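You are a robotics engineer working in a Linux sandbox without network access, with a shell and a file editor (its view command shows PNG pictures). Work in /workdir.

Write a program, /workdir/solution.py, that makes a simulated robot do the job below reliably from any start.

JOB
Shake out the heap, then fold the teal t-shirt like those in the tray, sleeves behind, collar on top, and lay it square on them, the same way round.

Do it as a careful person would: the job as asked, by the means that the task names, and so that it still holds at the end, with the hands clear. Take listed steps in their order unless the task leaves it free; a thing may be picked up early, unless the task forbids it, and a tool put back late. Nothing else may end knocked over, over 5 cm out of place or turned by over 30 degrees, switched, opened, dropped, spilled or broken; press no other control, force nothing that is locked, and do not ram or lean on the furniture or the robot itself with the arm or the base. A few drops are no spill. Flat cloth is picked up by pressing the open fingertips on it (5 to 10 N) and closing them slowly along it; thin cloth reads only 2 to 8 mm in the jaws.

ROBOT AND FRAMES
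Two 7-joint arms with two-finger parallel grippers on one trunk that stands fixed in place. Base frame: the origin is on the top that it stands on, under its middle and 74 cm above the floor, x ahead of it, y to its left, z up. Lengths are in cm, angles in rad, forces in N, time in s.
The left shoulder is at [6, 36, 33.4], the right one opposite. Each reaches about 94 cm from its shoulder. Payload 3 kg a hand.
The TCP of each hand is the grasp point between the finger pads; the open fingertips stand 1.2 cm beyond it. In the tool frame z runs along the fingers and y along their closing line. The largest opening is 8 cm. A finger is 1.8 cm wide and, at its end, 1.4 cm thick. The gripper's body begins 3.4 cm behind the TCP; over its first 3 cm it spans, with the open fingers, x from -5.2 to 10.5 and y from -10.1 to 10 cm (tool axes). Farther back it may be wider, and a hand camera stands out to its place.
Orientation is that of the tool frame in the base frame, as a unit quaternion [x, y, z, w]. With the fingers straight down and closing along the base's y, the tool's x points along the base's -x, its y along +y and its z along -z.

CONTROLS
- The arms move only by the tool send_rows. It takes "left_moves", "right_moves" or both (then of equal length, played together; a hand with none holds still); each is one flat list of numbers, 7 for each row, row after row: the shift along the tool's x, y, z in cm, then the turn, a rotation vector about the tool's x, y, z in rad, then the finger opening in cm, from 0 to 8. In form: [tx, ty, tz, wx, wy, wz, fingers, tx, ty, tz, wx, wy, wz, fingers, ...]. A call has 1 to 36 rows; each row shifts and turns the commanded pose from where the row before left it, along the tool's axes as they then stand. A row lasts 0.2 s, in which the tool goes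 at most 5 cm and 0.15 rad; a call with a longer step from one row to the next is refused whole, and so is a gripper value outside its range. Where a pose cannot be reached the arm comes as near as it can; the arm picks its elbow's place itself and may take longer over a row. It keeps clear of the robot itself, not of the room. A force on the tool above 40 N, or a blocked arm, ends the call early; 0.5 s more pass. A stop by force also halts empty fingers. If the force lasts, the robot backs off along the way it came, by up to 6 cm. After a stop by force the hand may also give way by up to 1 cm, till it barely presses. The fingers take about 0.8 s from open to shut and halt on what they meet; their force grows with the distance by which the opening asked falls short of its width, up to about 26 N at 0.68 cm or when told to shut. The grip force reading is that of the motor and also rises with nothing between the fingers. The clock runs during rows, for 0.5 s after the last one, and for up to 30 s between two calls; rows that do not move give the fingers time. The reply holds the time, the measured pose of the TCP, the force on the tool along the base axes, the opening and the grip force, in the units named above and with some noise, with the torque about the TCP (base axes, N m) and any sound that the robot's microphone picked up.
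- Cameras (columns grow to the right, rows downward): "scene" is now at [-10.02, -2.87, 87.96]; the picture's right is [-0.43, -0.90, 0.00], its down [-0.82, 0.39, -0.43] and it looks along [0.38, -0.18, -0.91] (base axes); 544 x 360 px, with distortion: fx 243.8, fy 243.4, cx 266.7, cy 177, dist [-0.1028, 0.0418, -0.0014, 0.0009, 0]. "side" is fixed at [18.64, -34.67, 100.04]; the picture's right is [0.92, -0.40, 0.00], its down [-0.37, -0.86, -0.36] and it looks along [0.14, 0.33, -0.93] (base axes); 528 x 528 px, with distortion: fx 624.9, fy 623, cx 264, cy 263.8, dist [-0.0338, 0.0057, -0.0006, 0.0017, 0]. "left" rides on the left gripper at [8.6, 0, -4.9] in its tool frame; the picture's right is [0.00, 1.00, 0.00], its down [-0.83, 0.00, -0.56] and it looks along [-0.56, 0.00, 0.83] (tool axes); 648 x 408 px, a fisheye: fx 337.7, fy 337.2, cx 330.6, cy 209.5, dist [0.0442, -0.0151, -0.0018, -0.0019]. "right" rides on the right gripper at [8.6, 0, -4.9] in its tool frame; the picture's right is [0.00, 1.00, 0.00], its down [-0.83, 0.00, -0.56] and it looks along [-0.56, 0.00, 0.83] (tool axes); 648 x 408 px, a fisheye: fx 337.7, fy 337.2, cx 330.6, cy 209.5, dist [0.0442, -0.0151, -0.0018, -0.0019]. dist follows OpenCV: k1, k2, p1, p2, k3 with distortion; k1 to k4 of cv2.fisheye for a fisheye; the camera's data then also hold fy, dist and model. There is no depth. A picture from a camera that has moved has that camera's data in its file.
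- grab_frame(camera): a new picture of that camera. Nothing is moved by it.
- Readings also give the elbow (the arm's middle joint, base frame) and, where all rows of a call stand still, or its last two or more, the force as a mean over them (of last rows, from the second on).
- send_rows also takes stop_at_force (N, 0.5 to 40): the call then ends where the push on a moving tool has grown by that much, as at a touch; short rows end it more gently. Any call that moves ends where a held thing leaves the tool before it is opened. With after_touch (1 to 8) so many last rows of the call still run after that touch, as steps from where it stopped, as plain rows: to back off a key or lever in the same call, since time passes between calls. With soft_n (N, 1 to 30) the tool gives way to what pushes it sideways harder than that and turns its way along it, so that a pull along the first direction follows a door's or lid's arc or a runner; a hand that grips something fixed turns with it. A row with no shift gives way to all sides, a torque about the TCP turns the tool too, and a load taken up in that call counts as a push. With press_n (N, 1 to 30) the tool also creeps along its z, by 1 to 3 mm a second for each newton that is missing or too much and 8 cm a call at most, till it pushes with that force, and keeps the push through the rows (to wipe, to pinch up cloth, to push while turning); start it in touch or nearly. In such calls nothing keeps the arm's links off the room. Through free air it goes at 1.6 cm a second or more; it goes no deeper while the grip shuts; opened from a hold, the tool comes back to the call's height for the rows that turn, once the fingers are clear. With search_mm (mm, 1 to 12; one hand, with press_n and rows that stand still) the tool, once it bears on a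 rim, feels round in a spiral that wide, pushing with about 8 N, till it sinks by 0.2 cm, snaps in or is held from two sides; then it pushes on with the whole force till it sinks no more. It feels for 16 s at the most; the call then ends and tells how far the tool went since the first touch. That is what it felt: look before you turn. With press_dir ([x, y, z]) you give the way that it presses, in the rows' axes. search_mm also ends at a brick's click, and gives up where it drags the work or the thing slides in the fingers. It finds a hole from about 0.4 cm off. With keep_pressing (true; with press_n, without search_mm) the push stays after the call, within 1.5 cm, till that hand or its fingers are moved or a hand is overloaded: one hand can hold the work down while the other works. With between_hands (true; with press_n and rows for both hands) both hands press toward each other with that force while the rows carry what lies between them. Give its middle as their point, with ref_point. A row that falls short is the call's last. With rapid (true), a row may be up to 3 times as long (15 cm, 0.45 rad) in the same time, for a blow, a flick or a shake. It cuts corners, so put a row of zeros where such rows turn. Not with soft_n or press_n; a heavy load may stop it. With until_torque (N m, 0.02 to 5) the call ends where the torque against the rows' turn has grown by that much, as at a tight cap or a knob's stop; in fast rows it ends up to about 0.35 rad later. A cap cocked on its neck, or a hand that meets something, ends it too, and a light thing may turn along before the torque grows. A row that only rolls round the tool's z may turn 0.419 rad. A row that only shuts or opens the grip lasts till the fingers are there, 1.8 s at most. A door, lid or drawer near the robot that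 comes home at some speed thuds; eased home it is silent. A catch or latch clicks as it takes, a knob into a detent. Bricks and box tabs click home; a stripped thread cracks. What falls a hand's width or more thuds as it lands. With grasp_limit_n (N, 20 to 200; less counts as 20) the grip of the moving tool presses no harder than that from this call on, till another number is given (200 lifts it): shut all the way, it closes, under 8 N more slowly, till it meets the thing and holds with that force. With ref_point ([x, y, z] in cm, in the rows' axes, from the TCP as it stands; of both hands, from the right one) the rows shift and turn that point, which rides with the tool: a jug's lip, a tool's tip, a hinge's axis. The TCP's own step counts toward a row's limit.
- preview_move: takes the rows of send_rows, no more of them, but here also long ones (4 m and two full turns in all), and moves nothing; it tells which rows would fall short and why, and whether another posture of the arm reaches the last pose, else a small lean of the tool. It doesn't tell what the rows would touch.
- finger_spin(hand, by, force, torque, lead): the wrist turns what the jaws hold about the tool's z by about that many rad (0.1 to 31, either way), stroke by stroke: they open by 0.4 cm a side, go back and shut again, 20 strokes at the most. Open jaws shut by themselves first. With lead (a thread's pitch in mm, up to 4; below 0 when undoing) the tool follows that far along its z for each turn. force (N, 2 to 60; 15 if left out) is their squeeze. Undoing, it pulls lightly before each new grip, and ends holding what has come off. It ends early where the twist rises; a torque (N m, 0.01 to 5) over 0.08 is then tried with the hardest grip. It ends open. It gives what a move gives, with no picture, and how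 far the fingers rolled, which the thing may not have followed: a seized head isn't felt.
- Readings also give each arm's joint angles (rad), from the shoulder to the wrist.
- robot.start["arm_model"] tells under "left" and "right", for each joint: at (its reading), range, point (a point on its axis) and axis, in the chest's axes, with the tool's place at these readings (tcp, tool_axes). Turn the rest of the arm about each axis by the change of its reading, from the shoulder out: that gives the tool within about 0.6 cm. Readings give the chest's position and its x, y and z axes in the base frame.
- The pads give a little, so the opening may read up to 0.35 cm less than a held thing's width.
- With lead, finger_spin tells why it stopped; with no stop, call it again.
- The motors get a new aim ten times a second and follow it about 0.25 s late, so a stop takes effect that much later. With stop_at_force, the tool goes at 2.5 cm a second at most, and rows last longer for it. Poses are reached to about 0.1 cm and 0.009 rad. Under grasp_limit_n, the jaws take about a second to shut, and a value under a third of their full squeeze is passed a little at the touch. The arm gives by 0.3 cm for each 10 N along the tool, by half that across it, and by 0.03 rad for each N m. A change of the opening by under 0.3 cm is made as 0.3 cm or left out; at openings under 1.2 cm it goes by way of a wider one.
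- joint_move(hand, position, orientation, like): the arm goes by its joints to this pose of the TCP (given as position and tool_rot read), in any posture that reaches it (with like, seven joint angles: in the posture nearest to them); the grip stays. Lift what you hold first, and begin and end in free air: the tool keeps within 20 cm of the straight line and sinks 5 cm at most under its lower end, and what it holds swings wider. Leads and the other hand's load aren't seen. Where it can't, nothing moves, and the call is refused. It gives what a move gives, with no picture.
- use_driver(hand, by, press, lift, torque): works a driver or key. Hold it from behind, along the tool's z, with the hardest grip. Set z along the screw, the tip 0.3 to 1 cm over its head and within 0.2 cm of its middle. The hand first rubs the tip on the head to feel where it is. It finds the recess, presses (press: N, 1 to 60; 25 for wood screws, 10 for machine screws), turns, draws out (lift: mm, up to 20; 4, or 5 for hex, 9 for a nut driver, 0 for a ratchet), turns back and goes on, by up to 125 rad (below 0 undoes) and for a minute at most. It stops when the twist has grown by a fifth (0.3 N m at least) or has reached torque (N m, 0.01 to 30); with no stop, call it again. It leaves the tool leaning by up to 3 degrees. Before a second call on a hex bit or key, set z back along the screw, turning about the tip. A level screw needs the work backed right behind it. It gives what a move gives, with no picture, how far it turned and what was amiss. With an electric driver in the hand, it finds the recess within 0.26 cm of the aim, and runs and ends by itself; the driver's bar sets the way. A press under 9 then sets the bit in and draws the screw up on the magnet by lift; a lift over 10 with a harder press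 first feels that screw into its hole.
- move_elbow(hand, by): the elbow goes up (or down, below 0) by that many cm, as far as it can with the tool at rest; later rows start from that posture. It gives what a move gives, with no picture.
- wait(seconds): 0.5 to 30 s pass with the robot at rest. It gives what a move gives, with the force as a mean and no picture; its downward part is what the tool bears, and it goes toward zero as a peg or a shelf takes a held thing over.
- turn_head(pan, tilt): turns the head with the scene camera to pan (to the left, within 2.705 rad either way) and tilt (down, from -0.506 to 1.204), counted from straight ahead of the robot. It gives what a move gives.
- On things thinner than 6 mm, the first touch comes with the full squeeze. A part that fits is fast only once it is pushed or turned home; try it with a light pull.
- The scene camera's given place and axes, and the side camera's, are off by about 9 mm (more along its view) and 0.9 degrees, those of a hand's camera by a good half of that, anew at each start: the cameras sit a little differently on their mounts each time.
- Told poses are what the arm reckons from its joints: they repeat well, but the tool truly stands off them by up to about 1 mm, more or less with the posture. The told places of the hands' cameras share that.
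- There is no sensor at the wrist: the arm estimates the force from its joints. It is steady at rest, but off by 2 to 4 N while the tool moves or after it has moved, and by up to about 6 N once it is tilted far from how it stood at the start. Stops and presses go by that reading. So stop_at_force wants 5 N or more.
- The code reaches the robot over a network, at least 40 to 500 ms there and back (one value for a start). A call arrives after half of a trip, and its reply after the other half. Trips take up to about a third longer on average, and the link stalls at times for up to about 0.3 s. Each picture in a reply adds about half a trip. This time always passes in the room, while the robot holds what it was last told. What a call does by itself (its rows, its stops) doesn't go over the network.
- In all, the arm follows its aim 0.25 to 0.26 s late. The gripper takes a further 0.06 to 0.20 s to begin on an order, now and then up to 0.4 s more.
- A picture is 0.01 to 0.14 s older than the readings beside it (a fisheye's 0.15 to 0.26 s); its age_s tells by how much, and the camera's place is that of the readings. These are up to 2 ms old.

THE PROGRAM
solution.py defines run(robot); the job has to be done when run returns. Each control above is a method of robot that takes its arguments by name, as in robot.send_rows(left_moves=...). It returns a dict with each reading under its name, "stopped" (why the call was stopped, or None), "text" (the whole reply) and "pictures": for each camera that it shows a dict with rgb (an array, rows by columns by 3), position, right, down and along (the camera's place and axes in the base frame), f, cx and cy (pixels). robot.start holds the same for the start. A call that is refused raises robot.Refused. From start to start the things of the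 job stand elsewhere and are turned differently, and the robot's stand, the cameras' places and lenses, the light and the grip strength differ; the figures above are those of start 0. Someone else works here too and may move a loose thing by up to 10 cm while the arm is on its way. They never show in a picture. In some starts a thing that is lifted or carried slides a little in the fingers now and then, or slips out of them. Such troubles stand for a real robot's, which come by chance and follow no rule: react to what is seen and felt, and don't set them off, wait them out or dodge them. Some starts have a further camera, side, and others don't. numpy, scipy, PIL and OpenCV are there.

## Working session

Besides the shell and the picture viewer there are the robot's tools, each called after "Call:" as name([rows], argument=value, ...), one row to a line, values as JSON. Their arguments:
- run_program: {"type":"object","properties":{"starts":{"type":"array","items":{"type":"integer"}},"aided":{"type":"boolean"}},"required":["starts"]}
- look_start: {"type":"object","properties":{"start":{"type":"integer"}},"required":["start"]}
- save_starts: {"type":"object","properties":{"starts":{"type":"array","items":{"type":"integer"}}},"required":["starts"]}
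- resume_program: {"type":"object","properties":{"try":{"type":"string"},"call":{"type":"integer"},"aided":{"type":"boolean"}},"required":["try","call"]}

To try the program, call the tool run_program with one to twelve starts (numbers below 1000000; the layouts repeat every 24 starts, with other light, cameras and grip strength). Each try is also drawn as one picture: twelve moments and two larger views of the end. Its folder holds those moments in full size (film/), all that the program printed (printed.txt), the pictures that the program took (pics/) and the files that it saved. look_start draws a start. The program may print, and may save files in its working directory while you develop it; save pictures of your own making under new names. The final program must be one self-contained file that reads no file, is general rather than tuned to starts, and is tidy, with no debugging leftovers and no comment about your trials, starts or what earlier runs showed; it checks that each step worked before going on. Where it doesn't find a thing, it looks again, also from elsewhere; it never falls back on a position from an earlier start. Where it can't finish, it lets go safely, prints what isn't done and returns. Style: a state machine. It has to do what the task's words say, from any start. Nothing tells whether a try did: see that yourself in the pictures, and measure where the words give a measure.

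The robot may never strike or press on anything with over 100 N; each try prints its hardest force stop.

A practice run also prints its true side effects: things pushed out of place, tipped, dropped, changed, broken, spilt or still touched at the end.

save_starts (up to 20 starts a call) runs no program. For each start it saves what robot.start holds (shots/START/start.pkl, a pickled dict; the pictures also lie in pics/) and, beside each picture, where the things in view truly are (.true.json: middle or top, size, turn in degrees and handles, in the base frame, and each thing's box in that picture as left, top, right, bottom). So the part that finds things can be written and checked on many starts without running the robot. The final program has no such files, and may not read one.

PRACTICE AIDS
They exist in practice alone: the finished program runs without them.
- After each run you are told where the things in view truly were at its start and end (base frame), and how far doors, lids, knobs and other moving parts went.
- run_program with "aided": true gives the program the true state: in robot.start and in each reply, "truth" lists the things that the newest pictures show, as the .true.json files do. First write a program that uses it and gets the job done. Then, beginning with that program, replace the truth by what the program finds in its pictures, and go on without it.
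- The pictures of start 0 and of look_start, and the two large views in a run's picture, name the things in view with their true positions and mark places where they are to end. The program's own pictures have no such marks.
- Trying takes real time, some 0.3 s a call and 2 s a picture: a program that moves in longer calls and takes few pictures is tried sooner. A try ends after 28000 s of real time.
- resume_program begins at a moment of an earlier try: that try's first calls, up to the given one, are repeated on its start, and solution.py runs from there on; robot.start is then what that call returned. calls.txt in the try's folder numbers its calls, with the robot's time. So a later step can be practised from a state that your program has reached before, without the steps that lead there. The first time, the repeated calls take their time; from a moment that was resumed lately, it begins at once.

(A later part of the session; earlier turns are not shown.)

View /workdir/tmp/o.png

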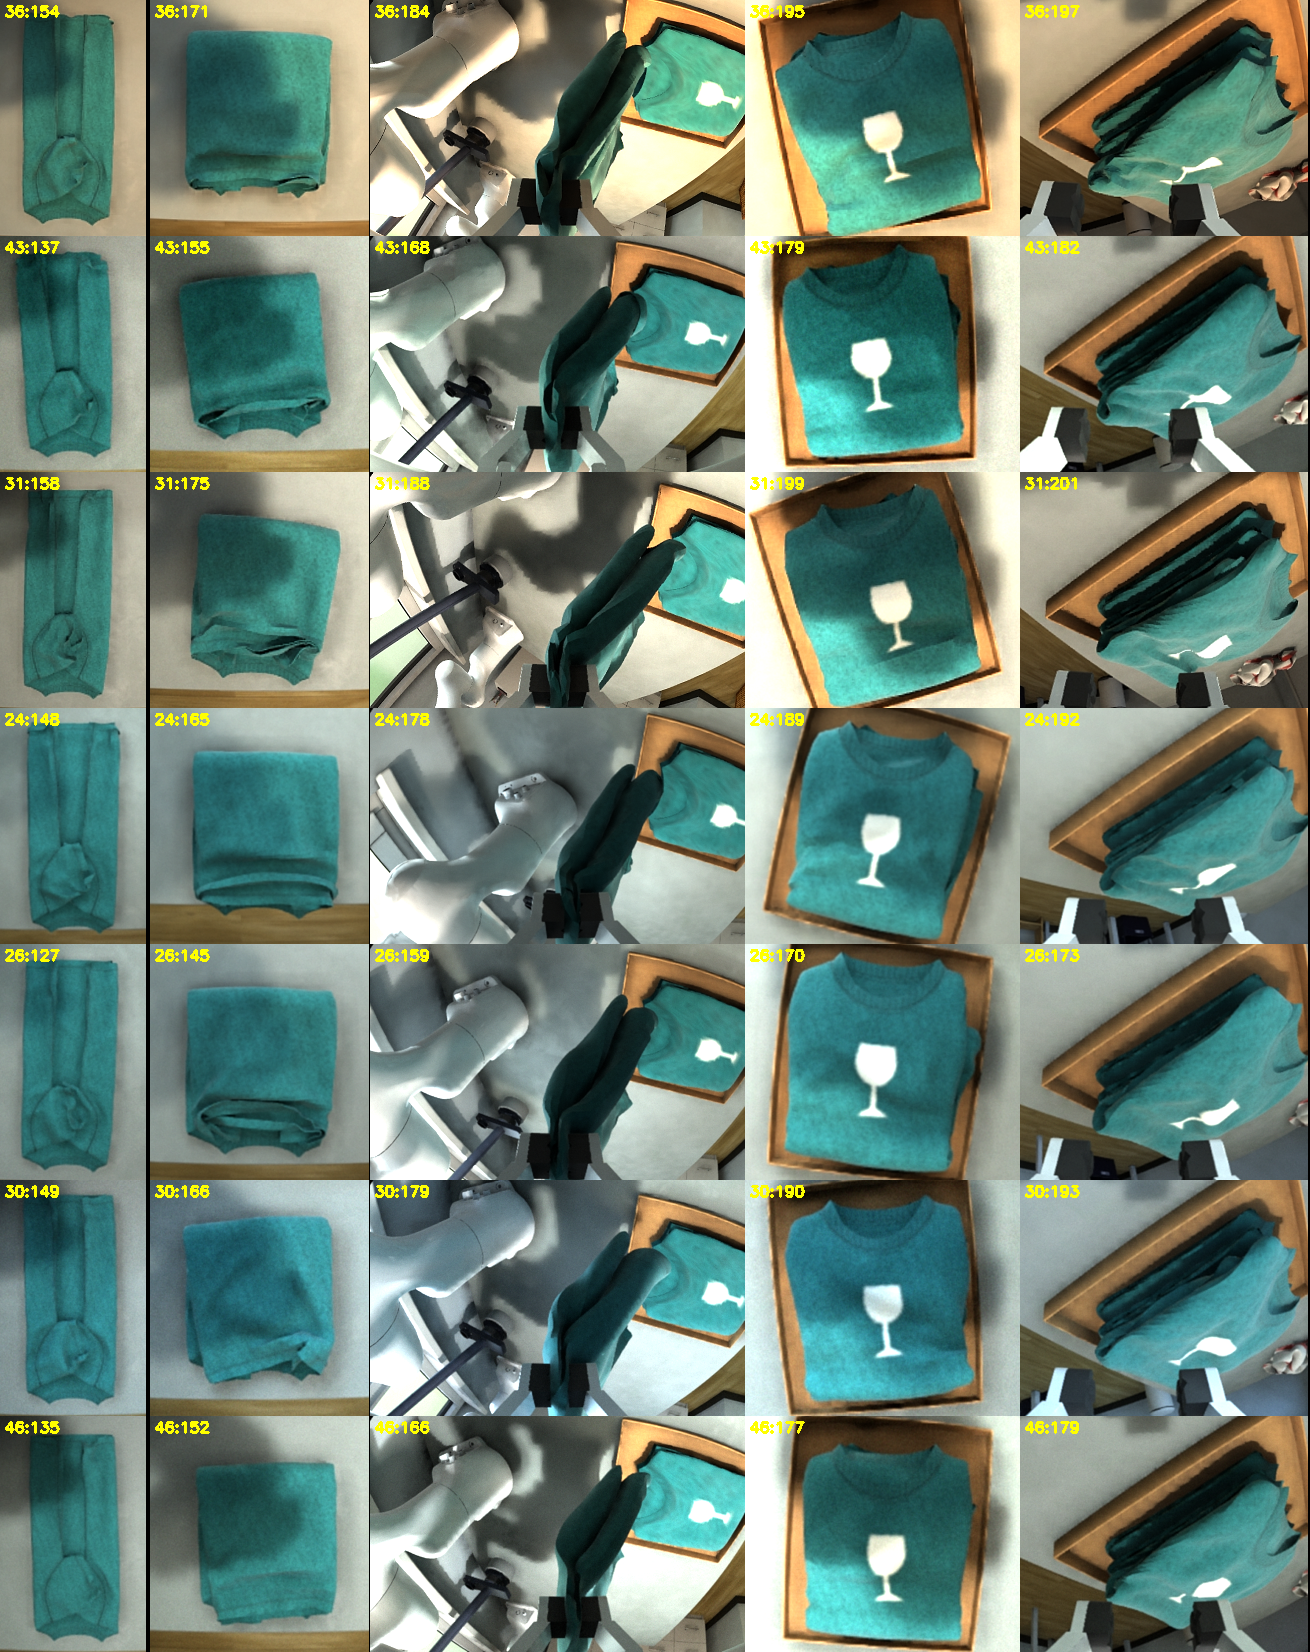

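```bash
cd /workdir && ls && wc -l dev/*.py && cat dev/motion.py
```

```text
__pycache__
build.sh
dev
ex
exp.py
old
pics
runs
shots
solution.py
start0
tmp
  125 dev/base.py
   14 dev/dbg.py
   20 dev/e1.py
   64 dev/e2.py
   28 dev/e3.py
   22 dev/e4.py
   91 dev/e5.py
   29 dev/e6.py
   32 dev/f1.py
   55 dev/f2.py
   31 dev/f3.py
   31 dev/f4.py
   23 dev/f5.py
   16 dev/f6.py
   22 dev/f7.py
  116 dev/h.py
  701 dev/job.py
   18 dev/lib2.py
  201 dev/motion.py
  156 dev/vision.py
 1795 total
import time
import numpy as np
import cv2
from scipy import ndimage
from scipy.optimize import least_squares
from scipy.spatial.transform import Rotation

SIDES = ("left", "right")
SIGN = {"left": 1.0, "right": -1.0}
SHOULDER = {s: np.array([6.0, 36.0 * SIGN[s], 33.4]) for s in SIDES}
UPPER_ARM, FOREARM, WRIST_OFFSET, HAND_LENGTH = 32.66, 39.28, 8.8, 20.7
UPPER_ARM_CRANK, FOREARM_CRANK = 0.255, 0.212      # angles between these links and their joints' axes
WRISTS_APART = 22.0                                # nearer than this, the arms swing their elbows out
LEANS = np.mgrid[-1.2:1.21:0.05, -1.2:1.21:0.05].reshape(2, -1).T
LEANS = LEANS[np.hypot(*LEANS.T) < 1.25]


class Setback(Exception):
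    """A step did not work out."""


class Miss(Setback):
    """A step did not get started: the shirt lies as it did."""


def unit(v):
    v = np.asarray(v, float)
    return v / np.maximum(np.linalg.norm(v, axis=-1, keepdims=True), 1e-9)


def heading(angle):
    return np.array([np.cos(angle), np.sin(angle)])


def angle_of(v):
    return float(np.arctan2(v[1], v[0]))


def wrap(angle, about=0.0, period=2 * np.pi):
    return about + (angle - about + period / 2) % period - period / 2


def finger_axis(lean):
    """Direction of the fingers for a lean (the angle they point forward and to the left)."""
    size = np.linalg.norm(lean, axis=-1, keepdims=True)
    return np.concatenate([unit(lean) * np.sin(size), -np.cos(size)], -1)


def tool_matrix(pose):
    """A pose is x, y, z, yaw, lean x, lean y; at yaw 0 the camera is behind the fingers and looks ahead."""
    upright = Rotation.from_euler("z", pose[3]) * Rotation.from_quat([0, 1, 0, 0])
    return (Rotation.from_rotvec([pose[5], -pose[4], 0]) * upright).as_matrix()


def middle_yaw(side, point):
    """The yaw at which the last joint is in the middle of its range."""
    return angle_of(np.asarray(point[:2]) - SHOULDER[side][:2]) - 0.79 * SIGN[side]


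def elbow_up(side, point, leans):
    """For each lean, the arm with its elbow straight up: its bearing, the distance from shoulder
    to wrist, and how steeply the upper arm rises and the forearm falls."""
    z = finger_axis(leans)
    d = point - HAND_LENGTH * z - SHOULDER[side]
    d = d - WRIST_OFFSET * unit(d - z * np.sum(d * z, -1, keepdims=True))
    span = np.linalg.norm(d, axis=-1)
    rise = np.arctan2(d[:, 2], np.hypot(d[:, 0], d[:, 1]))
    upper, fore = (np.arccos(np.clip((a ** 2 + span ** 2 - b ** 2) / (2 * a * span), -1, 1))
                   for a, b in ((UPPER_ARM, FOREARM), (FOREARM, UPPER_ARM)))
    return np.arctan2(d[:, 1], d[:, 0]), span, upper + rise, fore - rise


def posture(side, pose):
    """Joint angles near those that give this pose with the elbow straight up."""
    bearing, _, upper, fore = np.ravel(elbow_up(side, pose[:3], pose[None, 4:]))
    upper, fore = upper + UPPER_ARM_CRANK, fore + FOREARM_CRANK
    return [-SIGN[side] * bearing, np.pi / 2 - upper, 0.0, upper + fore, 0.0,
            np.pi / 2 - fore - pose[4:] @ heading(bearing), SIGN[side] * (pose[3] - bearing)]


def strain(side, point, leans):
    """How far (cm) each lean leaves the arm from an easy posture: in reach, and the elbow away from the wall behind."""
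    _, span, upper, _ = elbow_up(side, point, leans)
    return np.maximum(22.5 - span, 0) + np.maximum(span - 69.0, 0) + np.maximum(-UPPER_ARM * np.cos(upper) - 11.0, 0)


def pose_strain(side, pose):
    return float(strain(side, pose[:3], pose[None, 4:6])[0])


def easy_poses(spots, level=False, lean=(0.0, 0.0)):
    """Poses for the hands at (point, yaw), leaning as wished as far as that is easy for the arms and keeps
    the wrists apart. With level, a hand leans only about its closing line, so its fingertips stay equally high."""
    options, costs = {}, {}
    for side, (point, yaw) in spots.items():
        leans = np.outer(np.arange(-0.8, 0.81, 0.05), heading(yaw)) if level else LEANS
        dip = np.maximum(np.abs(leans @ heading(yaw + np.pi / 2)), leans @ heading(yaw))
        leans = leans[dip < (point[2] + 2.2) / 12]          # the gripper's body stays off the table
        cost = np.sum((leans - lean) ** 2, 1) + 0.5 * strain(side, np.asarray(point, float), leans)
        best = np.argsort(cost)[:200]
        options[side], costs[side] = leans[best], cost[best]
    picks = dict.fromkeys(spots, 0)
    if len(spots) == 2:
        apart = np.subtract(spots["left"][0], spots["right"][0])[:2]
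        left, right = (-26.0 * finger_axis(options[s])[:, :2] @ unit(apart) for s in SIDES)
        crowding = np.maximum(WRISTS_APART - (np.linalg.norm(apart) + left[:, None] - right), 0)
        total = costs["left"][:, None] + costs["right"] + 0.03 * crowding
        picks = dict(zip(SIDES, np.unravel_index(np.argmin(total), total.shape)))
    return {s: np.array([*point, yaw, *options[s][picks[s]]]) for s, (point, yaw) in spots.items()}


def easy_pose(side, point, yaw):
    return easy_poses({side: (point, yaw)})[side]


class Arms:
    """Sends pose paths to the robot and keeps its newest readings."""

    def __init__(self, robot):
        self.robot = robot
        self.read = robot.start
        self.opening = {s: float(np.clip(robot.start[s + "_finger_gap"], 0, 8)) for s in SIDES}

    def gap(self, side):
        return self.read[side + "_finger_gap"]

    def pose(self, side):
        point = np.array(self.read[side + "_position"], float)
        turn = Rotation.from_quat(self.read[side + "_tool_rot"])
        z = turn.as_matrix()[:, 2]
        lean = unit(z[:2]) * np.arccos(np.clip(-z[2], -1, 1))
        x = (Rotation.from_rotvec([lean[1], -lean[0], 0]).inv() * turn).as_matrix()[:, 0]
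        return np.array([*point, wrap(angle_of(-x), middle_yaw(side, point)), *lean])

    def send(self, rows, **options):
        """Plays rows; tells whether all of them ran."""
        for first in range(0, len(next(iter(rows.values()))), 36):
            part = {s: np.asarray(r, float)[first:first + 36] for s, r in rows.items()}
            self.read = self.robot.send_rows(**{s + "_moves": r.ravel().tolist() for s, r in part.items()}, **options)
            self.opening.update({s: r[-1, 6] for s, r in part.items()})
            if self.read["stopped"] or "out of reach" in self.read["text"]:
                log("SHORT", self.read["stopped"], [l for l in self.read["text"].split("\n") if "out of reach" in l], [(np.round(self.pose(s), 2).tolist(), self.read[s + "_elbow"], self.read[s + "_joint angles"]) for s in SIDES] if "outside" in str(self.read["stopped"]) or "robot" in str(self.read["stopped"]) else "")  #D
                return False
        return True

    def rows(self, paths, step, turn, rest=0, opening=None):
        """Rows that take the hands in step through their lists of poses."""
        chains = {s: np.vstack([self.pose(s), p]) for s, p in paths.items()}
        legs = np.stack([np.diff(c, axis=0) for c in chains.values()])
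        swing = np.abs(legs[..., 3]) + np.linalg.norm(legs[..., 4:], axis=-1)
        counts = np.maximum(np.linalg.norm(legs[..., :3], axis=-1) / step, swing / turn).max(0)
        counts = np.maximum(np.ceil(counts), 1).astype(int)
        rows = {}
        for side, chain in chains.items():
            poses = [chain[0]]
            for a, b, n in zip(chain, chain[1:], counts):
                poses += list(np.linspace(a, b, n + 1)[1:])
            poses += [chain[-1]] * rest
            frames = [tool_matrix(p) for p in poses]
            grip = self.opening[side] if opening is None else opening
            rows[side] = [[*(A.T @ (b[:3] - a[:3])), *Rotation.from_matrix(A.T @ B).as_rotvec(), grip]
                          for a, b, A, B in zip(poses, poses[1:], frames, frames[1:])]
        return rows

    def move(self, paths, step=4.8, turn=0.14, rest=0, opening=None, **options):
        return self.send(self.rows(paths, step, turn, rest, opening), **options)

    def swing(self, side, pose):
        """Takes one arm by its joints to a pose in free air; tells whether there was a way."""
        if np.abs((self.pose(side) - pose) / [0.4, 0.4, 0.4, 0.03, 0.03, 0.03]).max() < 1:
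            return True
        try:
            self.read = self.robot.joint_move(hand=side, position=pose[:3].tolist(), like=posture(side, pose),
                                              orientation=Rotation.from_matrix(tool_matrix(pose)).as_quat().tolist())
        except self.robot.Refused:
            log("refused", side, pose, str(__import__("sys").exc_info()[1])[:300])  #D
            return False
        if self.read["stopped"]:
            raise Setback(self.read["stopped"])
        return True

    def can_move(self, paths):
        rows = self.rows(paths, 20.0, 0.6)
        text = self.robot.preview_move(**{s + "_moves": np.ravel(r).tolist() for s, r in rows.items()})["text"]
        if "every row is in reach" not in text: log("preview", text[:400])  #D
        return "every row is in reach" in text

    def fingers(self, sides, openings, **options):
        """One row for each opening; a slight roll keeps the rows at their usual length."""
        rows = [[0, 0, 0, 0, 0, 0.002 * (-1) ** i, g] for i, g in enumerate(openings)]
        return self.send({s: rows for s in sides}, **options)

    def raise_elbows(self):
        """Brings back up an elbow that has swung out to the side."""
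        for side in SIDES:
            pose = self.pose(side)
            across = heading(angle_of((pose[:3] - HAND_LENGTH * finger_axis(pose[4:]) - SHOULDER[side])[:2]) + np.pi / 2)
            off = (np.array(self.read[side + "_elbow"]) - SHOULDER[side])[:2] @ across
            if abs(off) > 6.0:
                self.read = self.robot.move_elbow(hand=side, by=15.0)
                log("elbow", side, off, self.read[side + "_elbow"])  #D
```

```bash
cd /workdir && cat dev/vision.py
```

```text
# ---------------------------------------------------------------- seeing

CAMERA_AT = np.array([8.6, 0.0, -4.9])
CLEAR_ROWS = 0.70            # share of a hand picture that lies above the fingers
CLEAR_MIDDLE = 0.435         # angle between the fingers and the middle of that share
MAP_LOW, MAP_HIGH, MAP_SCALE = np.array([4.0, -56.0]), np.array([78.0, 72.0]), 5.0


def project(picture, points, mount=np.zeros(6)):
    """Pixels of base-frame points in a hand picture; mount is the camera's shift and turn on its bracket."""
    axes = np.array([picture["right"], picture["down"], picture["along"]])
    d = ((points - np.asarray(picture["position"])) @ axes.T - mount[:3]) @ Rotation.from_rotvec(mount[3:]).as_matrix()
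    radius = np.maximum(np.hypot(d[..., 0], d[..., 1]), 1e-9)
    angle = np.arctan2(radius, d[..., 2])
    scale = angle * np.polyval([*picture["dist"][::-1], 1.0], np.minimum(angle, 1.3) ** 2) / radius
    return np.stack([picture["cx"] + picture["f"] * d[..., 0] * scale,
                     picture["cy"] + picture["fy"] * d[..., 1] * scale], -1)


def to_map(points):
    return (np.asarray(points) - MAP_LOW) * MAP_SCALE


def from_map(cells):
    return np.asarray(cells) / MAP_SCALE + MAP_LOW


def local_frame(origin, angle):
    """Functions between base points and (to the left, ahead) coordinates of a pose on the table."""
    axes = np.array([heading(angle + np.pi / 2), heading(angle)])
    return lambda uv: np.asarray(uv) @ axes + origin, lambda xy: (np.asarray(xy) - origin) @ axes.T


def dense(corners, spacing=0.5):
    """Evenly spaced points along a chain of corners."""
    corners = np.asarray(corners, float)
    run = np.concatenate([[0], np.cumsum(np.linalg.norm(np.diff(corners, axis=0), axis=1))])
    at = np.arange(0, run[-1], spacing)
    return np.column_stack([np.interp(at, run, c) for c in corners.T])


class Patch:
    """One teal region of a top view."""

    def __init__(self, teal, white, unseen):
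        self.mask = ndimage.binary_fill_holes(teal)
        self.points = from_map(np.argwhere(self.mask))
        self.area = len(self.points) / MAP_SCALE ** 2
        self.middle = self.points.mean(0)
        self.cut = bool((ndimage.binary_dilation(self.mask, iterations=2) & unseen).any())
        self.motif = from_map(np.argwhere(self.mask & ~teal & white))
        self.motif_area = len(self.motif) / MAP_SCALE ** 2
        cells = self.mask.astype(np.uint8)
        self.depths = (cv2.distanceTransform(cells, cv2.DIST_L2, 5)
                       - cv2.distanceTransform(1 - cells, cv2.DIST_L2, 5)) / MAP_SCALE
        ring = max(cv2.findContours(cells, cv2.RETR_EXTERNAL, cv2.CHAIN_APPROX_NONE)[0], key=len)[:, 0, ::-1]
        ring = ndimage.gaussian_filter1d(from_map(ring), 1.2, axis=0, mode="wrap")
        self.outline = dense(np.vstack([ring, ring[:1]]), 0.25)

    def depth(self, points):
        """How far inside the outline the points lie; below zero outside."""
        return ndimage.map_coordinates(self.depths, to_map(np.atleast_2d(points)).T, order=1, mode="nearest")

    def corners(self):
        """Corners that stick out, as (point, direction inward, sharpness in rad), the sharpest first."""
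        ring = self.outline
        sharp = np.zeros(len(ring))
        for n in (6, 14):
            back, ahead = unit(np.roll(ring, n, 0) - ring), unit(np.roll(ring, -n, 0) - ring)
            bulges = self.depth((np.roll(ring, n, 0) + np.roll(ring, -n, 0)) / 2) > 0
            sharp += np.where(bulges, np.pi - np.arccos(np.clip(np.sum(back * ahead, 1), -1, 1)), 0) / 2
        peaks = np.flatnonzero((sharp == ndimage.maximum_filter1d(sharp, 21, mode="wrap")) & (sharp >= min(0.6, sharp.max())))
        return [(ring[i], unit(back[i] + ahead[i]), sharp[i]) for i in peaks[np.argsort(-sharp[peaks])]]

    def fit(self, shape, origin, angle):
        """Lays a chain of points on the outline, from a first guess: origin, angle and the mean misfit."""
        def misfit(p):
            return self.depth(local_frame(p[:2], p[2])[0](shape))
        p = least_squares(misfit, [*origin, angle], loss="soft_l1", f_scale=0.5, x_scale=[1, 1, 0.05], max_nfev=15).x
        return p[:2], p[2], float(np.abs(misfit(p)).mean())


class TopView:
    """A hand picture redrawn as seen from straight above a level plane."""

    def __init__(self, picture, height, mount):
        self.picture, self.height, self.mount = picture, height, mount
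        size = ((MAP_HIGH - MAP_LOW) * MAP_SCALE).astype(int)
        ground = from_map(np.moveaxis(np.indices(size), 0, -1))
        pixels = project(picture, np.dstack([ground, np.full(size, height)]), mount).astype(np.float32)
        rows, columns = picture["rgb"].shape[:2]
        unseen = (pixels < 1).any(-1) | (pixels[..., 0] > columns - 2) | (pixels[..., 1] > CLEAR_ROWS * rows)
        rgb = cv2.remap(picture["rgb"], pixels[..., 0], pixels[..., 1], cv2.INTER_LINEAR).astype(np.float32)
        rgb = cv2.GaussianBlur(rgb, (0, 0), 0.9) + 1.0
        seen = rgb[~unseen][::7]
        spread = np.ptp(seen, axis=1) / seen.mean(1)
        grey = np.median(seen[spread <= max(0.25, np.quantile(spread, 0.2))], axis=0)
        self.rgb = rgb = rgb / grey
        tint = ((rgb[..., 1] + rgb[..., 2]) / 2 - rgb[..., 0]) / rgb.sum(-1)
        teal = ndimage.binary_opening((tint > 0.075) & (rgb[..., 1] > 1.15 * rgb[..., 0]) & ~unseen, iterations=2)
        white = rgb[..., 0] > 1.5 * np.median(rgb[teal, 0]) if teal.any() else teal
        self.brown = ndimage.binary_opening((tint < -0.05) & ~unseen, iterations=1)
        self.unseen = unseen
        labels, count = ndimage.label(teal)
        areas = ndimage.sum_labels(teal, labels, np.arange(1, count + 1)) / MAP_SCALE ** 2
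        self.patches = [Patch(labels == i + 1, white, unseen) for i in np.argsort(-areas)[:4] if areas[i] > 40]

    def table_end(self, lane):
        """How far ahead the table reaches along this line, as far as the view shows."""
        row, first = to_map([45.0, lane - 20]).astype(int)
        beyond = (self.brown | self.unseen)[row:, first:first + int(40 * MAP_SCALE)].mean(1) > 0.3
        return 45.0 + np.argmax(np.append(beyond, True)) / MAP_SCALE


def viewing_pose(side, target, height, yaw=0.0, slant=0.0):
    """A pose whose camera, at this height, has the target in the middle, seen at this slant or as near it as is easy."""
    poses = []
    for angle in slant + np.arange(0, 0.7, 0.04):
        pose = np.array([0, 0, 0, yaw, *(heading(yaw) * (angle - CLEAR_MIDDLE))])
        camera = [*(np.asarray(target[:2]) - heading(yaw) * height * np.tan(min(angle, 1.0))), height]
        pose[:3] = camera - tool_matrix(pose) @ CAMERA_AT
        poses.append(pose)
    return min(poses, key=lambda p: round(pose_strain(side, p), 1))


# ---------------------------------------------------------------- the shirt's shape

# Half the outline of the flat shirt: to the side of its middle line, and up from the hem.
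HEM_CORNER, ARMPIT, CUFF_LOW, CUFF_HIGH = (15.5, 0.0), (15.6, 25.3), (19.5, 25.0), (23.8, 33.5)
SHOULDER_END, NECK_PEAK, NECK_DIP = (13.0, 39.5), (5.1, 43.0), (0.0, 40.8)


def both_sides(half):
    points = dense(half, 1.0)
    return np.vstack([points, points * [-1, 1]])


HEM_SHAPE = both_sides([(0.5, 0), HEM_CORNER, (HEM_CORNER[0], 18.0)])
NECK_SHAPE = both_sides([(11.0, 40.4), NECK_PEAK, (3.0, 41.3), NECK_DIP])
RIGHT_HEM_SHAPE = HEM_SHAPE[HEM_SHAPE[:, 0] < 3]
HALF_FOLDED_SHAPE = np.vstack([RIGHT_HEM_SHAPE, NECK_SHAPE[NECK_SHAPE[:, 0] < 6]])


def find_hem(patch):
    """The best place for the hem and the sides above it: the hem's middle, the way to the collar, the misfit."""
    guesses = []
    for angle in np.arange(0, 2 * np.pi, 0.1):
        to_base, to_local = local_frame(patch.middle, angle)
        u, v = to_local(patch.outline).T
        band = u[(v >= min(v.min() + 4, v.max())) & (v < v.min() + 16)]
        origin = to_base([(band.min() + band.max()) / 2, v.min() + 0.5])
        guesses.append((np.abs(patch.depth(local_frame(origin, angle)[0](HEM_SHAPE))).mean(), angle, origin))
    guesses.sort(key=lambda g: g[0])
    return min((patch.fit(HEM_SHAPE, origin, angle) for _, angle, origin in guesses[:4]), key=lambda f: f[2])
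```

```bash
cd /workdir && sed -n 1,360p dev/job.py
```

```text
def find_neck(patch, origin, angle):
    """Refines where the neckline of a shirt with this hem lies: its dip and the misfit."""
    origin, angle, misfit = patch.fit(NECK_SHAPE, origin, angle)
    return local_frame(origin, angle)[0](NECK_DIP), misfit


def box_of(patch, angle):
    """The rectangle round a folded shirt that points about this way: middle, angle, width and length."""
    to_local = local_frame(patch.middle, angle)[1]
    uv = to_local(patch.outline)
    low, high = uv[:, 1].min(), uv[:, 1].max()
    flanks = [uv[(uv[:, 1] > low + 4) & (uv[:, 1] < high - 4) & (uv[:, 0] * s > 0)] for s in (1, -1)]
    if min(map(len, flanks)) < 10:
        raise Setback("the shirt has no straight sides")
    lines = [np.polyfit(flank[:, 1], flank[:, 0], 1) for flank in flanks]
    slope, offset = np.mean(lines, 0)
    origin = local_frame(patch.middle, angle)[0]([offset, 0])
    to_base, to_local = local_frame(origin, angle + np.arctan(slope))
    low, high = np.quantile(to_local(patch.outline)[:, 1], [0.02, 0.98])
    return to_base([0, (low + high) / 2]), wrap(angle + np.arctan(slope)), lines[0][1] - lines[1][1], high - low


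def sighting(view, patch):
    """The picture and the pixel at which it shows the middle of this patch's print."""
    return view.picture, project(view.picture, np.array([*patch.motif.mean(0), view.height]), view.mount)


def reprojection(sightings, point, mount):
    return np.ravel([project(picture, point, mount) - pixel for picture, pixel in sightings])


def calibrate(sightings, guess):
    """The camera's shift and turn on its bracket, and the place of a mark, from its pixels in several pictures."""
    def misfit(p):
        return np.concatenate([reprojection(sightings, p[6:], p[:6]) / 0.6, p[:3] / [0.3, 0.3, 0.7], p[3:6] / 0.006,
                               (p[6:] - guess) / 2.0])
    p = least_squares(misfit, [0, 0, 0, 0, 0, 0, *guess], x_scale=[1, 1, 1, 0.02, 0.02, 0.02, 1, 1, 1]).x
    log("calibrate", p[:3], p[3:6] * 57.3, p[6:], misfit(p)[:2 * len(sightings)] * 0.6)  #D
    return p[:6], p[6:]


# ---------------------------------------------------------------- two hands

PARKED = np.array([41.0, -76.0, 28.0, 0.2, 0.0, 0.0])
APART = {"left": np.array([46.0, 30.0, 28.0, -0.8, 0.0, 0.0]), "right": PARKED}


def clearance(poses):
    """How near the two arms come to each other, as seen from above."""
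    left, right = (np.vstack([np.linspace(SHOULDER[s], poses[s][:3] - HAND_LENGTH * finger_axis(poses[s][4:]), 16),
                              poses[s][:3]])[:, :2] for s in SIDES)
    return np.linalg.norm(left[:, None] - right, axis=-1).min()


def tightness(poses, swings):
    """By how much the arms pass nearer to each other in these swings than is safe or than they stand at the ends."""
    gaps = []
    for side, goal in swings:
        gaps += [clearance({**poses, side: pose}) for pose in np.linspace(poses[side], goal, 9)]
        poses = {**poses, side: goal}
    return max(round(min(26.0, gaps[0], gaps[-1]) - min(gaps) - 1.0), 0)


def raised(poses, rise):
    """These poses this much higher, and as much farther ahead as the arms need for that."""
    def added_strain(option):
        return round(sum(max(pose_strain(s, option[s]) - pose_strain(s, poses[s]), 0) for s in poses), 1)
    return min(({s: p + [ahead, 0, rise, 0, 0, 0] for s, p in poses.items()} for ahead in range(16)), key=added_strain)


def bar_poses(x, y, z, angle, half, lean=0.0):
    """Both hands facing each other across the point x, y, z, the line between them square to angle."""
    out = half * heading(angle + np.pi / 2)
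    return easy_poses({s: ([*([x, y] + SIGN[s] * out), z], angle - SIGN[s] * np.pi / 2) for s in SIDES},
                      lean=lean * heading(angle))


def facing(left, right):
    """Pinch spots for two hands that face each other and close across the line between them."""
    angle = angle_of(left - right) - np.pi / 2
    return {"left": (left, wrap(angle) - np.pi / 2), "right": (right, wrap(angle) + np.pi / 2)}


def cramped(spots):
    """Grows as a hand has to work nearer to its own shoulder."""
    return -min(np.linalg.norm(spots[s][0] - SHOULDER[s][:2]) for s in SIDES)


def pairings(a, b):
    """The ways to share two points between the hands without crossing the arms, the roomiest first."""
    return sorted((facing(left, right) for left, right in ((a, b), (b, a)) if left[1] - right[1] > -8), key=cramped)


def pinch_poses(spots, height):
    """The hands' poses for pinching at these spots, or None where an arm cannot stand so."""
    poses = easy_poses({s: ([*point, height], yaw) for s, (point, yaw) in spots.items()}, level=True)
    if any(pose_strain(s, p) > 1.2 or abs(p[3] - middle_yaw(s, p)) > 2.7 for s, p in poses.items()):
        log("strained", poses)  #D
        return None
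    return poses


# ---------------------------------------------------------------- the job

NEAREST = 21.0               # both hands can work side by side from this far ahead
HELD_GAP = 0.1               # the jaws read at least this with cloth in them
MOST_HANGS, MOST_MISSES, TIME_LIMIT = 12, 9, 1800.0
TIME_LIMIT = 450.0  #D


class Job:
    """Each state does one step, checks it and returns the next state."""

    def __init__(self, robot):
        self.robot = robot
        self.arms = Arms(robot)
        self.mount = np.zeros(6)
        self.pile_middle = self.pile_angle = self.pile_size = self.pile_print = None
        self.pile_top = 4.0
        self.lane = None                    # y of the line along which the shirt is laid out
        self.edge = NEAREST + 43.0          # x at which the table ends
        self.sight = self.shirt = None      # the newest view with the shirt in it, and its patch there
        self.axis = None                    # its hem's middle and the way to its collar
        self.handle = None                  # a corner to hang it from, and the way inward from there
        self.grips = None                   # where the hands let go of it last
        self.front_up = False
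        self.hangs = self.lays = self.pulls = self.misses = 0
        self.failed = self.trouble = None   # the last state that failed, and why

    @property
    def near(self):
        """The x at which the hem is to lie."""
        return np.clip(self.edge - 45.0, NEAREST, NEAREST + 3.0)

    @property
    def collar_hangs(self):
        """Whether the collar of the spread shirt hangs over the table's end, out of sight."""
        return self.axis[0][0] + NECK_PEAK[1] > self.edge + 3.5

    def beyond_pile(self, points):
        """How far these points lie outside the pile's outline."""
        uv = local_frame(self.pile_middle, self.pile_angle)[1](points)
        return np.max(np.abs(uv) - np.array(self.pile_size) / 2, axis=-1)

    # ------------------------------------------------------------ moving

    def move(self, paths, **options):
        if not self.arms.move(paths, **options):
            raise Setback(self.arms.read["stopped"] or "a pose was out of reach")

    def reach(self, goal):
        """Swings the arms to these poses in the order that keeps them farthest apart; tells whether there was a way."""
        orders = [list(goal.items())]
        if len(goal) == 2:
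            orders += [orders[0][::-1]] + [[(b, APART[b]), (a, goal[a]), (b, goal[b])] for a, b in (SIDES, SIDES[::-1])]
        orders.sort(key=lambda swings: tightness({s: self.arms.pose(s) for s in SIDES}, swings))
        return any(all(self.arms.swing(side, pose) for side, pose in swings) for swings in orders)

    def travel(self, goal):
        if not self.reach(goal):
            raise Miss("there is no way for the arms")

    def pinch(self, choices, opening, height=2.2, doubt=0.0):
        """Pinches the cloth at the first set of spots within reach, feeling down for it by up to doubt."""
        for spots in choices:
            low = pinch_poses(spots, height)
            if low is None:
                continue
            high, above = raised(low, 12.0), raised(low, 3.0)
            descent = {s: [above[s], low[s]] for s in spots}
            if self.reach(high) and self.arms.can_move(descent):
                break
        else:
            raise Miss("no place to pinch is within reach")
        self.move(descent, step=3.5, opening=opening)
        settle = [opening] * (9 + int(3 * doubt))
        if not self.arms.fingers(spots, settle + list(np.linspace(opening, 0, 10)[1:]) + [0, 0], press_n=7):
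            raise Miss("the pinch was stopped")
        say(self.arms, "pinched")  #D
        if min(self.arms.gap(s) for s in spots) < HELD_GAP:
            raise Miss("the pinch caught no cloth")

    def check_hold(self, sides):
        if min(self.arms.gap(s) for s in sides) < HELD_GAP:
            raise Setback("the cloth has left the fingers")

    def lift(self, sides, rise):
        self.move({s: [p] for s, p in raised({s: self.arms.pose(s) for s in sides}, rise).items()})

    def release(self, sides, opening=3.5):
        self.arms.fingers(sides, [opening] * 4)
        self.lift(sides, 11.0)

    def shake(self, sides):
        self.move({s: [self.arms.pose(s) - [0, 0, d, 0, 0, 0] for d in (9, 9, 0, 0)] * 2 for s in sides},
                  step=14.0, rapid=True, rest=1)
        self.check_hold(sides)

    def bar(self):
        """The station of the two hands: x, y, z, angle, half their span and lean."""
        left, right = (self.arms.pose(s) for s in SIDES)
        across = left[:2] - right[:2]
        angle = wrap(angle_of(across) - np.pi / 2)
        return np.array([*(left + right)[:3] / 2, angle, np.linalg.norm(across) / 2, (left + right)[4:] @ heading(angle) / 2])

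    def carry(self, stations, step=4.6, **options):
        """Takes both hands through these stations as if they held a bar."""
        chain, samples = np.vstack([self.bar(), stations]), []
        for a, b in zip(chain, chain[1:]):
            length = np.linalg.norm(b[:3] - a[:3]) + abs(b[3] - a[3]) * b[4] + abs(b[4] - a[4])
            samples += list(np.linspace(a, b, int(max(length / step, abs(b[3] - a[3]) / 0.12)) + 2)[1:])
        poses = [bar_poses(*station) for station in samples]
        self.move({s: [p[s] for p in poses] for s in SIDES}, **options)

    def let_go(self):
        """Sets down whatever the hands still hold, in the middle of the table, and lifts them clear."""
        arms = self.arms
        shut = [s for s in SIDES if arms.opening[s] < 1]
        holding = [s for s in shut if arms.gap(s) >= HELD_GAP and arms.pose(s)[2] > 6]
        try:
            for side in set(shut) - set(holding):
                arms.fingers([side], [4.0] * 4)
            low = [s for s in SIDES if s not in holding and arms.pose(s)[2] < 12]
            if low:
                self.lift(low, 11.0)
            if len(holding) == 2:
                half = self.bar()[4]
                self.carry([(56, self.lane, 40, 0, half, 0), (32, self.lane, 5, 0, half, 0)])
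            elif holding:
                side, free = holding[0], SIDES[1 - SIDES.index(holding[0])]
                self.lift([side], max(40.0 - arms.pose(side)[2], 0))
                self.travel({free: APART[free]})
                self.move({side: [easy_pose(side, [44, self.lane + SIGN[side] * y, z], -SIGN[side] * np.pi / 2)
                                  for y, z in ((-12, 46), (14, 6))]})
        finally:
            if holding:
                self.release(holding, 4.0)

    # ------------------------------------------------------------ looking

    def view(self, side, plane):
        before = self.arms.read[side + "_position"]  #D
        self.arms.read = self.robot.wait(seconds=0.5)
        if np.linalg.norm(np.subtract(before, self.arms.read[side + "_position"])) > 0.05: log("unsettled", np.subtract(before, self.arms.read[side + "_position"]))  #D
        reply = self.robot.grab_frame(camera=side)
        truth(reply)  #D
        return TopView(reply["pictures"][side], plane, self.mount if side == "left" else np.zeros(6))

    def look(self, target, height, plane=0.4, yaw=0.0, slant=0.0):
        self.travel({"right": PARKED, "left": viewing_pose("left", target, height, yaw, slant)})
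        return self.view("left", plane)

    def loose_patch(self, view, least=150):
        """The largest teal patch that is not just the pile."""
        for patch in view.patches:
            if patch.area > least and (np.linalg.norm(patch.middle - self.pile_middle) > 14 or patch.area > 640):
                return patch
        return None

    def find_shirt(self, near, height=60.0):
        """Looks at the shirt from above; where it is missed or cut off, looks again from elsewhere."""
        places, patch = [(30.0, -22.0), (55.0, -22.0), (30.0, 12.0), (55.0, 12.0)], None
        for _ in range(6):
            self.sight = self.look(near, height)
            patch = self.loose_patch(self.sight)
            if patch is not None:
                middle = (patch.points.min(0) + patch.points.max(0)) / 2
                if not patch.cut or np.linalg.norm(middle - near) < 1.5:
                    break
                near, height = middle, 62.0
            elif places:
                near = np.array(places.pop(0))
            else:
                break
        if patch is None:
            raise Setback("the shirt is not to be seen on the table")
        self.shirt = patch
        return patch

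    def pile_patch(self, view):
        """The patch that looks like a folded shirt with its print on top."""
        piles = [p for p in view.patches if 250 < p.area < 560 and p.motif_area > 8 and not p.cut
                 and p.area > 0.9 * cv2.contourArea(cv2.convexHull(p.outline.astype(np.float32)))]
        return max(piles, key=lambda p: p.middle[1], default=None)

    def measure_pile(self, patch):
        angle = angle_of(patch.motif.mean(0) - patch.middle)
        for _ in range(3):
            self.pile_middle, angle, *self.pile_size = box_of(patch, angle)
        self.pile_angle, self.pile_print = angle, patch.motif.mean(0)
        log("pile", self.pile_middle, np.degrees(angle), np.array(self.pile_size), patch.area, patch.motif.mean(0) - self.pile_middle)  #D

    def find_pile(self, near):
        """Looks at the pile from straight above, searching for it first if need be; returns that view."""
        tries = [(near, 38.0), (near, 58.0), ((52.0, 30.0), 58.0), ((34.0, 30.0), 58.0), ((44.0, 0.0), 58.0)]
        for _ in range(8):
            target, height = tries.pop(0)
            view = self.look(target, height, self.pile_top - 0.7)
            patch = self.pile_patch(view)
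            if patch is not None and height < 40:
                self.measure_pile(patch)
                return view
            if patch is not None:
                tries.insert(0, (patch.middle, 38.0))
            if not tries:
                break
        raise Miss("the pile is not to be seen")

    def follow_pile(self, picture):
        """Moves the pile's place along with its print, if this picture shows that elsewhere; tells whether it did."""
        patches = TopView(picture, self.pile_top, self.mount).patches
        marks = np.vstack([np.zeros((0, 2)), *(p.motif for p in patches)])
        marks = marks[np.linalg.norm(marks - self.pile_print, axis=1) < 15]
        if len(marks) > 250:
            marks = marks[np.linalg.norm(marks - np.median(marks, 0), axis=1) < 6]
        shift = marks.mean(0) - self.pile_print if len(marks) > 250 else np.zeros(2)
        log("follow", len(marks), shift)  #D
        if np.linalg.norm(shift) < 1.5:
            return False
        self.pile_middle, self.pile_print = self.pile_middle + shift, self.pile_print + shift
        return True

    def choose_lane(self):
        """Puts the lane as near the middle as leaves the fingers room beside the tray."""
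        pinches = np.array([(NEAREST + 7.0, 22.0), (NEAREST + 31.0, 24.5), (NEAREST + 38.0, 23.5)])
        self.lane = next((y for y in np.arange(-2.0, -14.0, -0.5) if self.beyond_pile(pinches + [0, y]).min() > 10), -14.0)
        log("lane", self.lane)  #D

    # ------------------------------------------------------------ states

    def survey(self):
        """Finds the pile, and learns from its print how the hand camera sits."""
        self.find_pile(np.array([45.0, 36.0]))
        sightings = []
        for shift, height, yaw, slant in ((0, 24, -1.5, 0.8), (0, 24, 1.5, 0.8), (-20, 30, 0, 0), (-8, 58, 0, 0), (0, 38, 0, 0)):
            view = self.look(self.pile_middle + [0, shift], height, self.pile_top, yaw, slant)
            patch = self.pile_patch(view)
            if patch is not None and np.linalg.norm(patch.motif.mean(0) - self.pile_print) < 4.5:
                sightings.append(sighting(view, patch))
        if len(sightings) < 3:
            raise Setback("the pile did not stay in view")
        self.mount, mark = calibrate(sightings, np.array([*self.pile_print, self.pile_top]))
        self.pile_top = mark[2]
        self.find_pile(self.pile_middle)
        self.choose_lane()
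        self.find_shirt(np.array([34.0, self.lane - 12]), 55.0)
        return self.shake_out

    def shake_out(self):
        """Takes the shirt by one corner."""
        corners = [c[:2] for c in self.shirt.corners() if self.beyond_pile(c[0]) > 8 and c[0][0] < self.edge - 2][:5]
        if not corners:
            return self.take_back
        corners = list(np.roll(corners, -self.misses, axis=0))
        corners = [self.handle] + corners if self.handle else corners
        self.handle = None
        self.pinch([{"left": (p + 2.0 * d, wrap(angle_of(d), middle_yaw("left", p), np.pi))} for p, d in corners], 4.5)
        return self.hang
```

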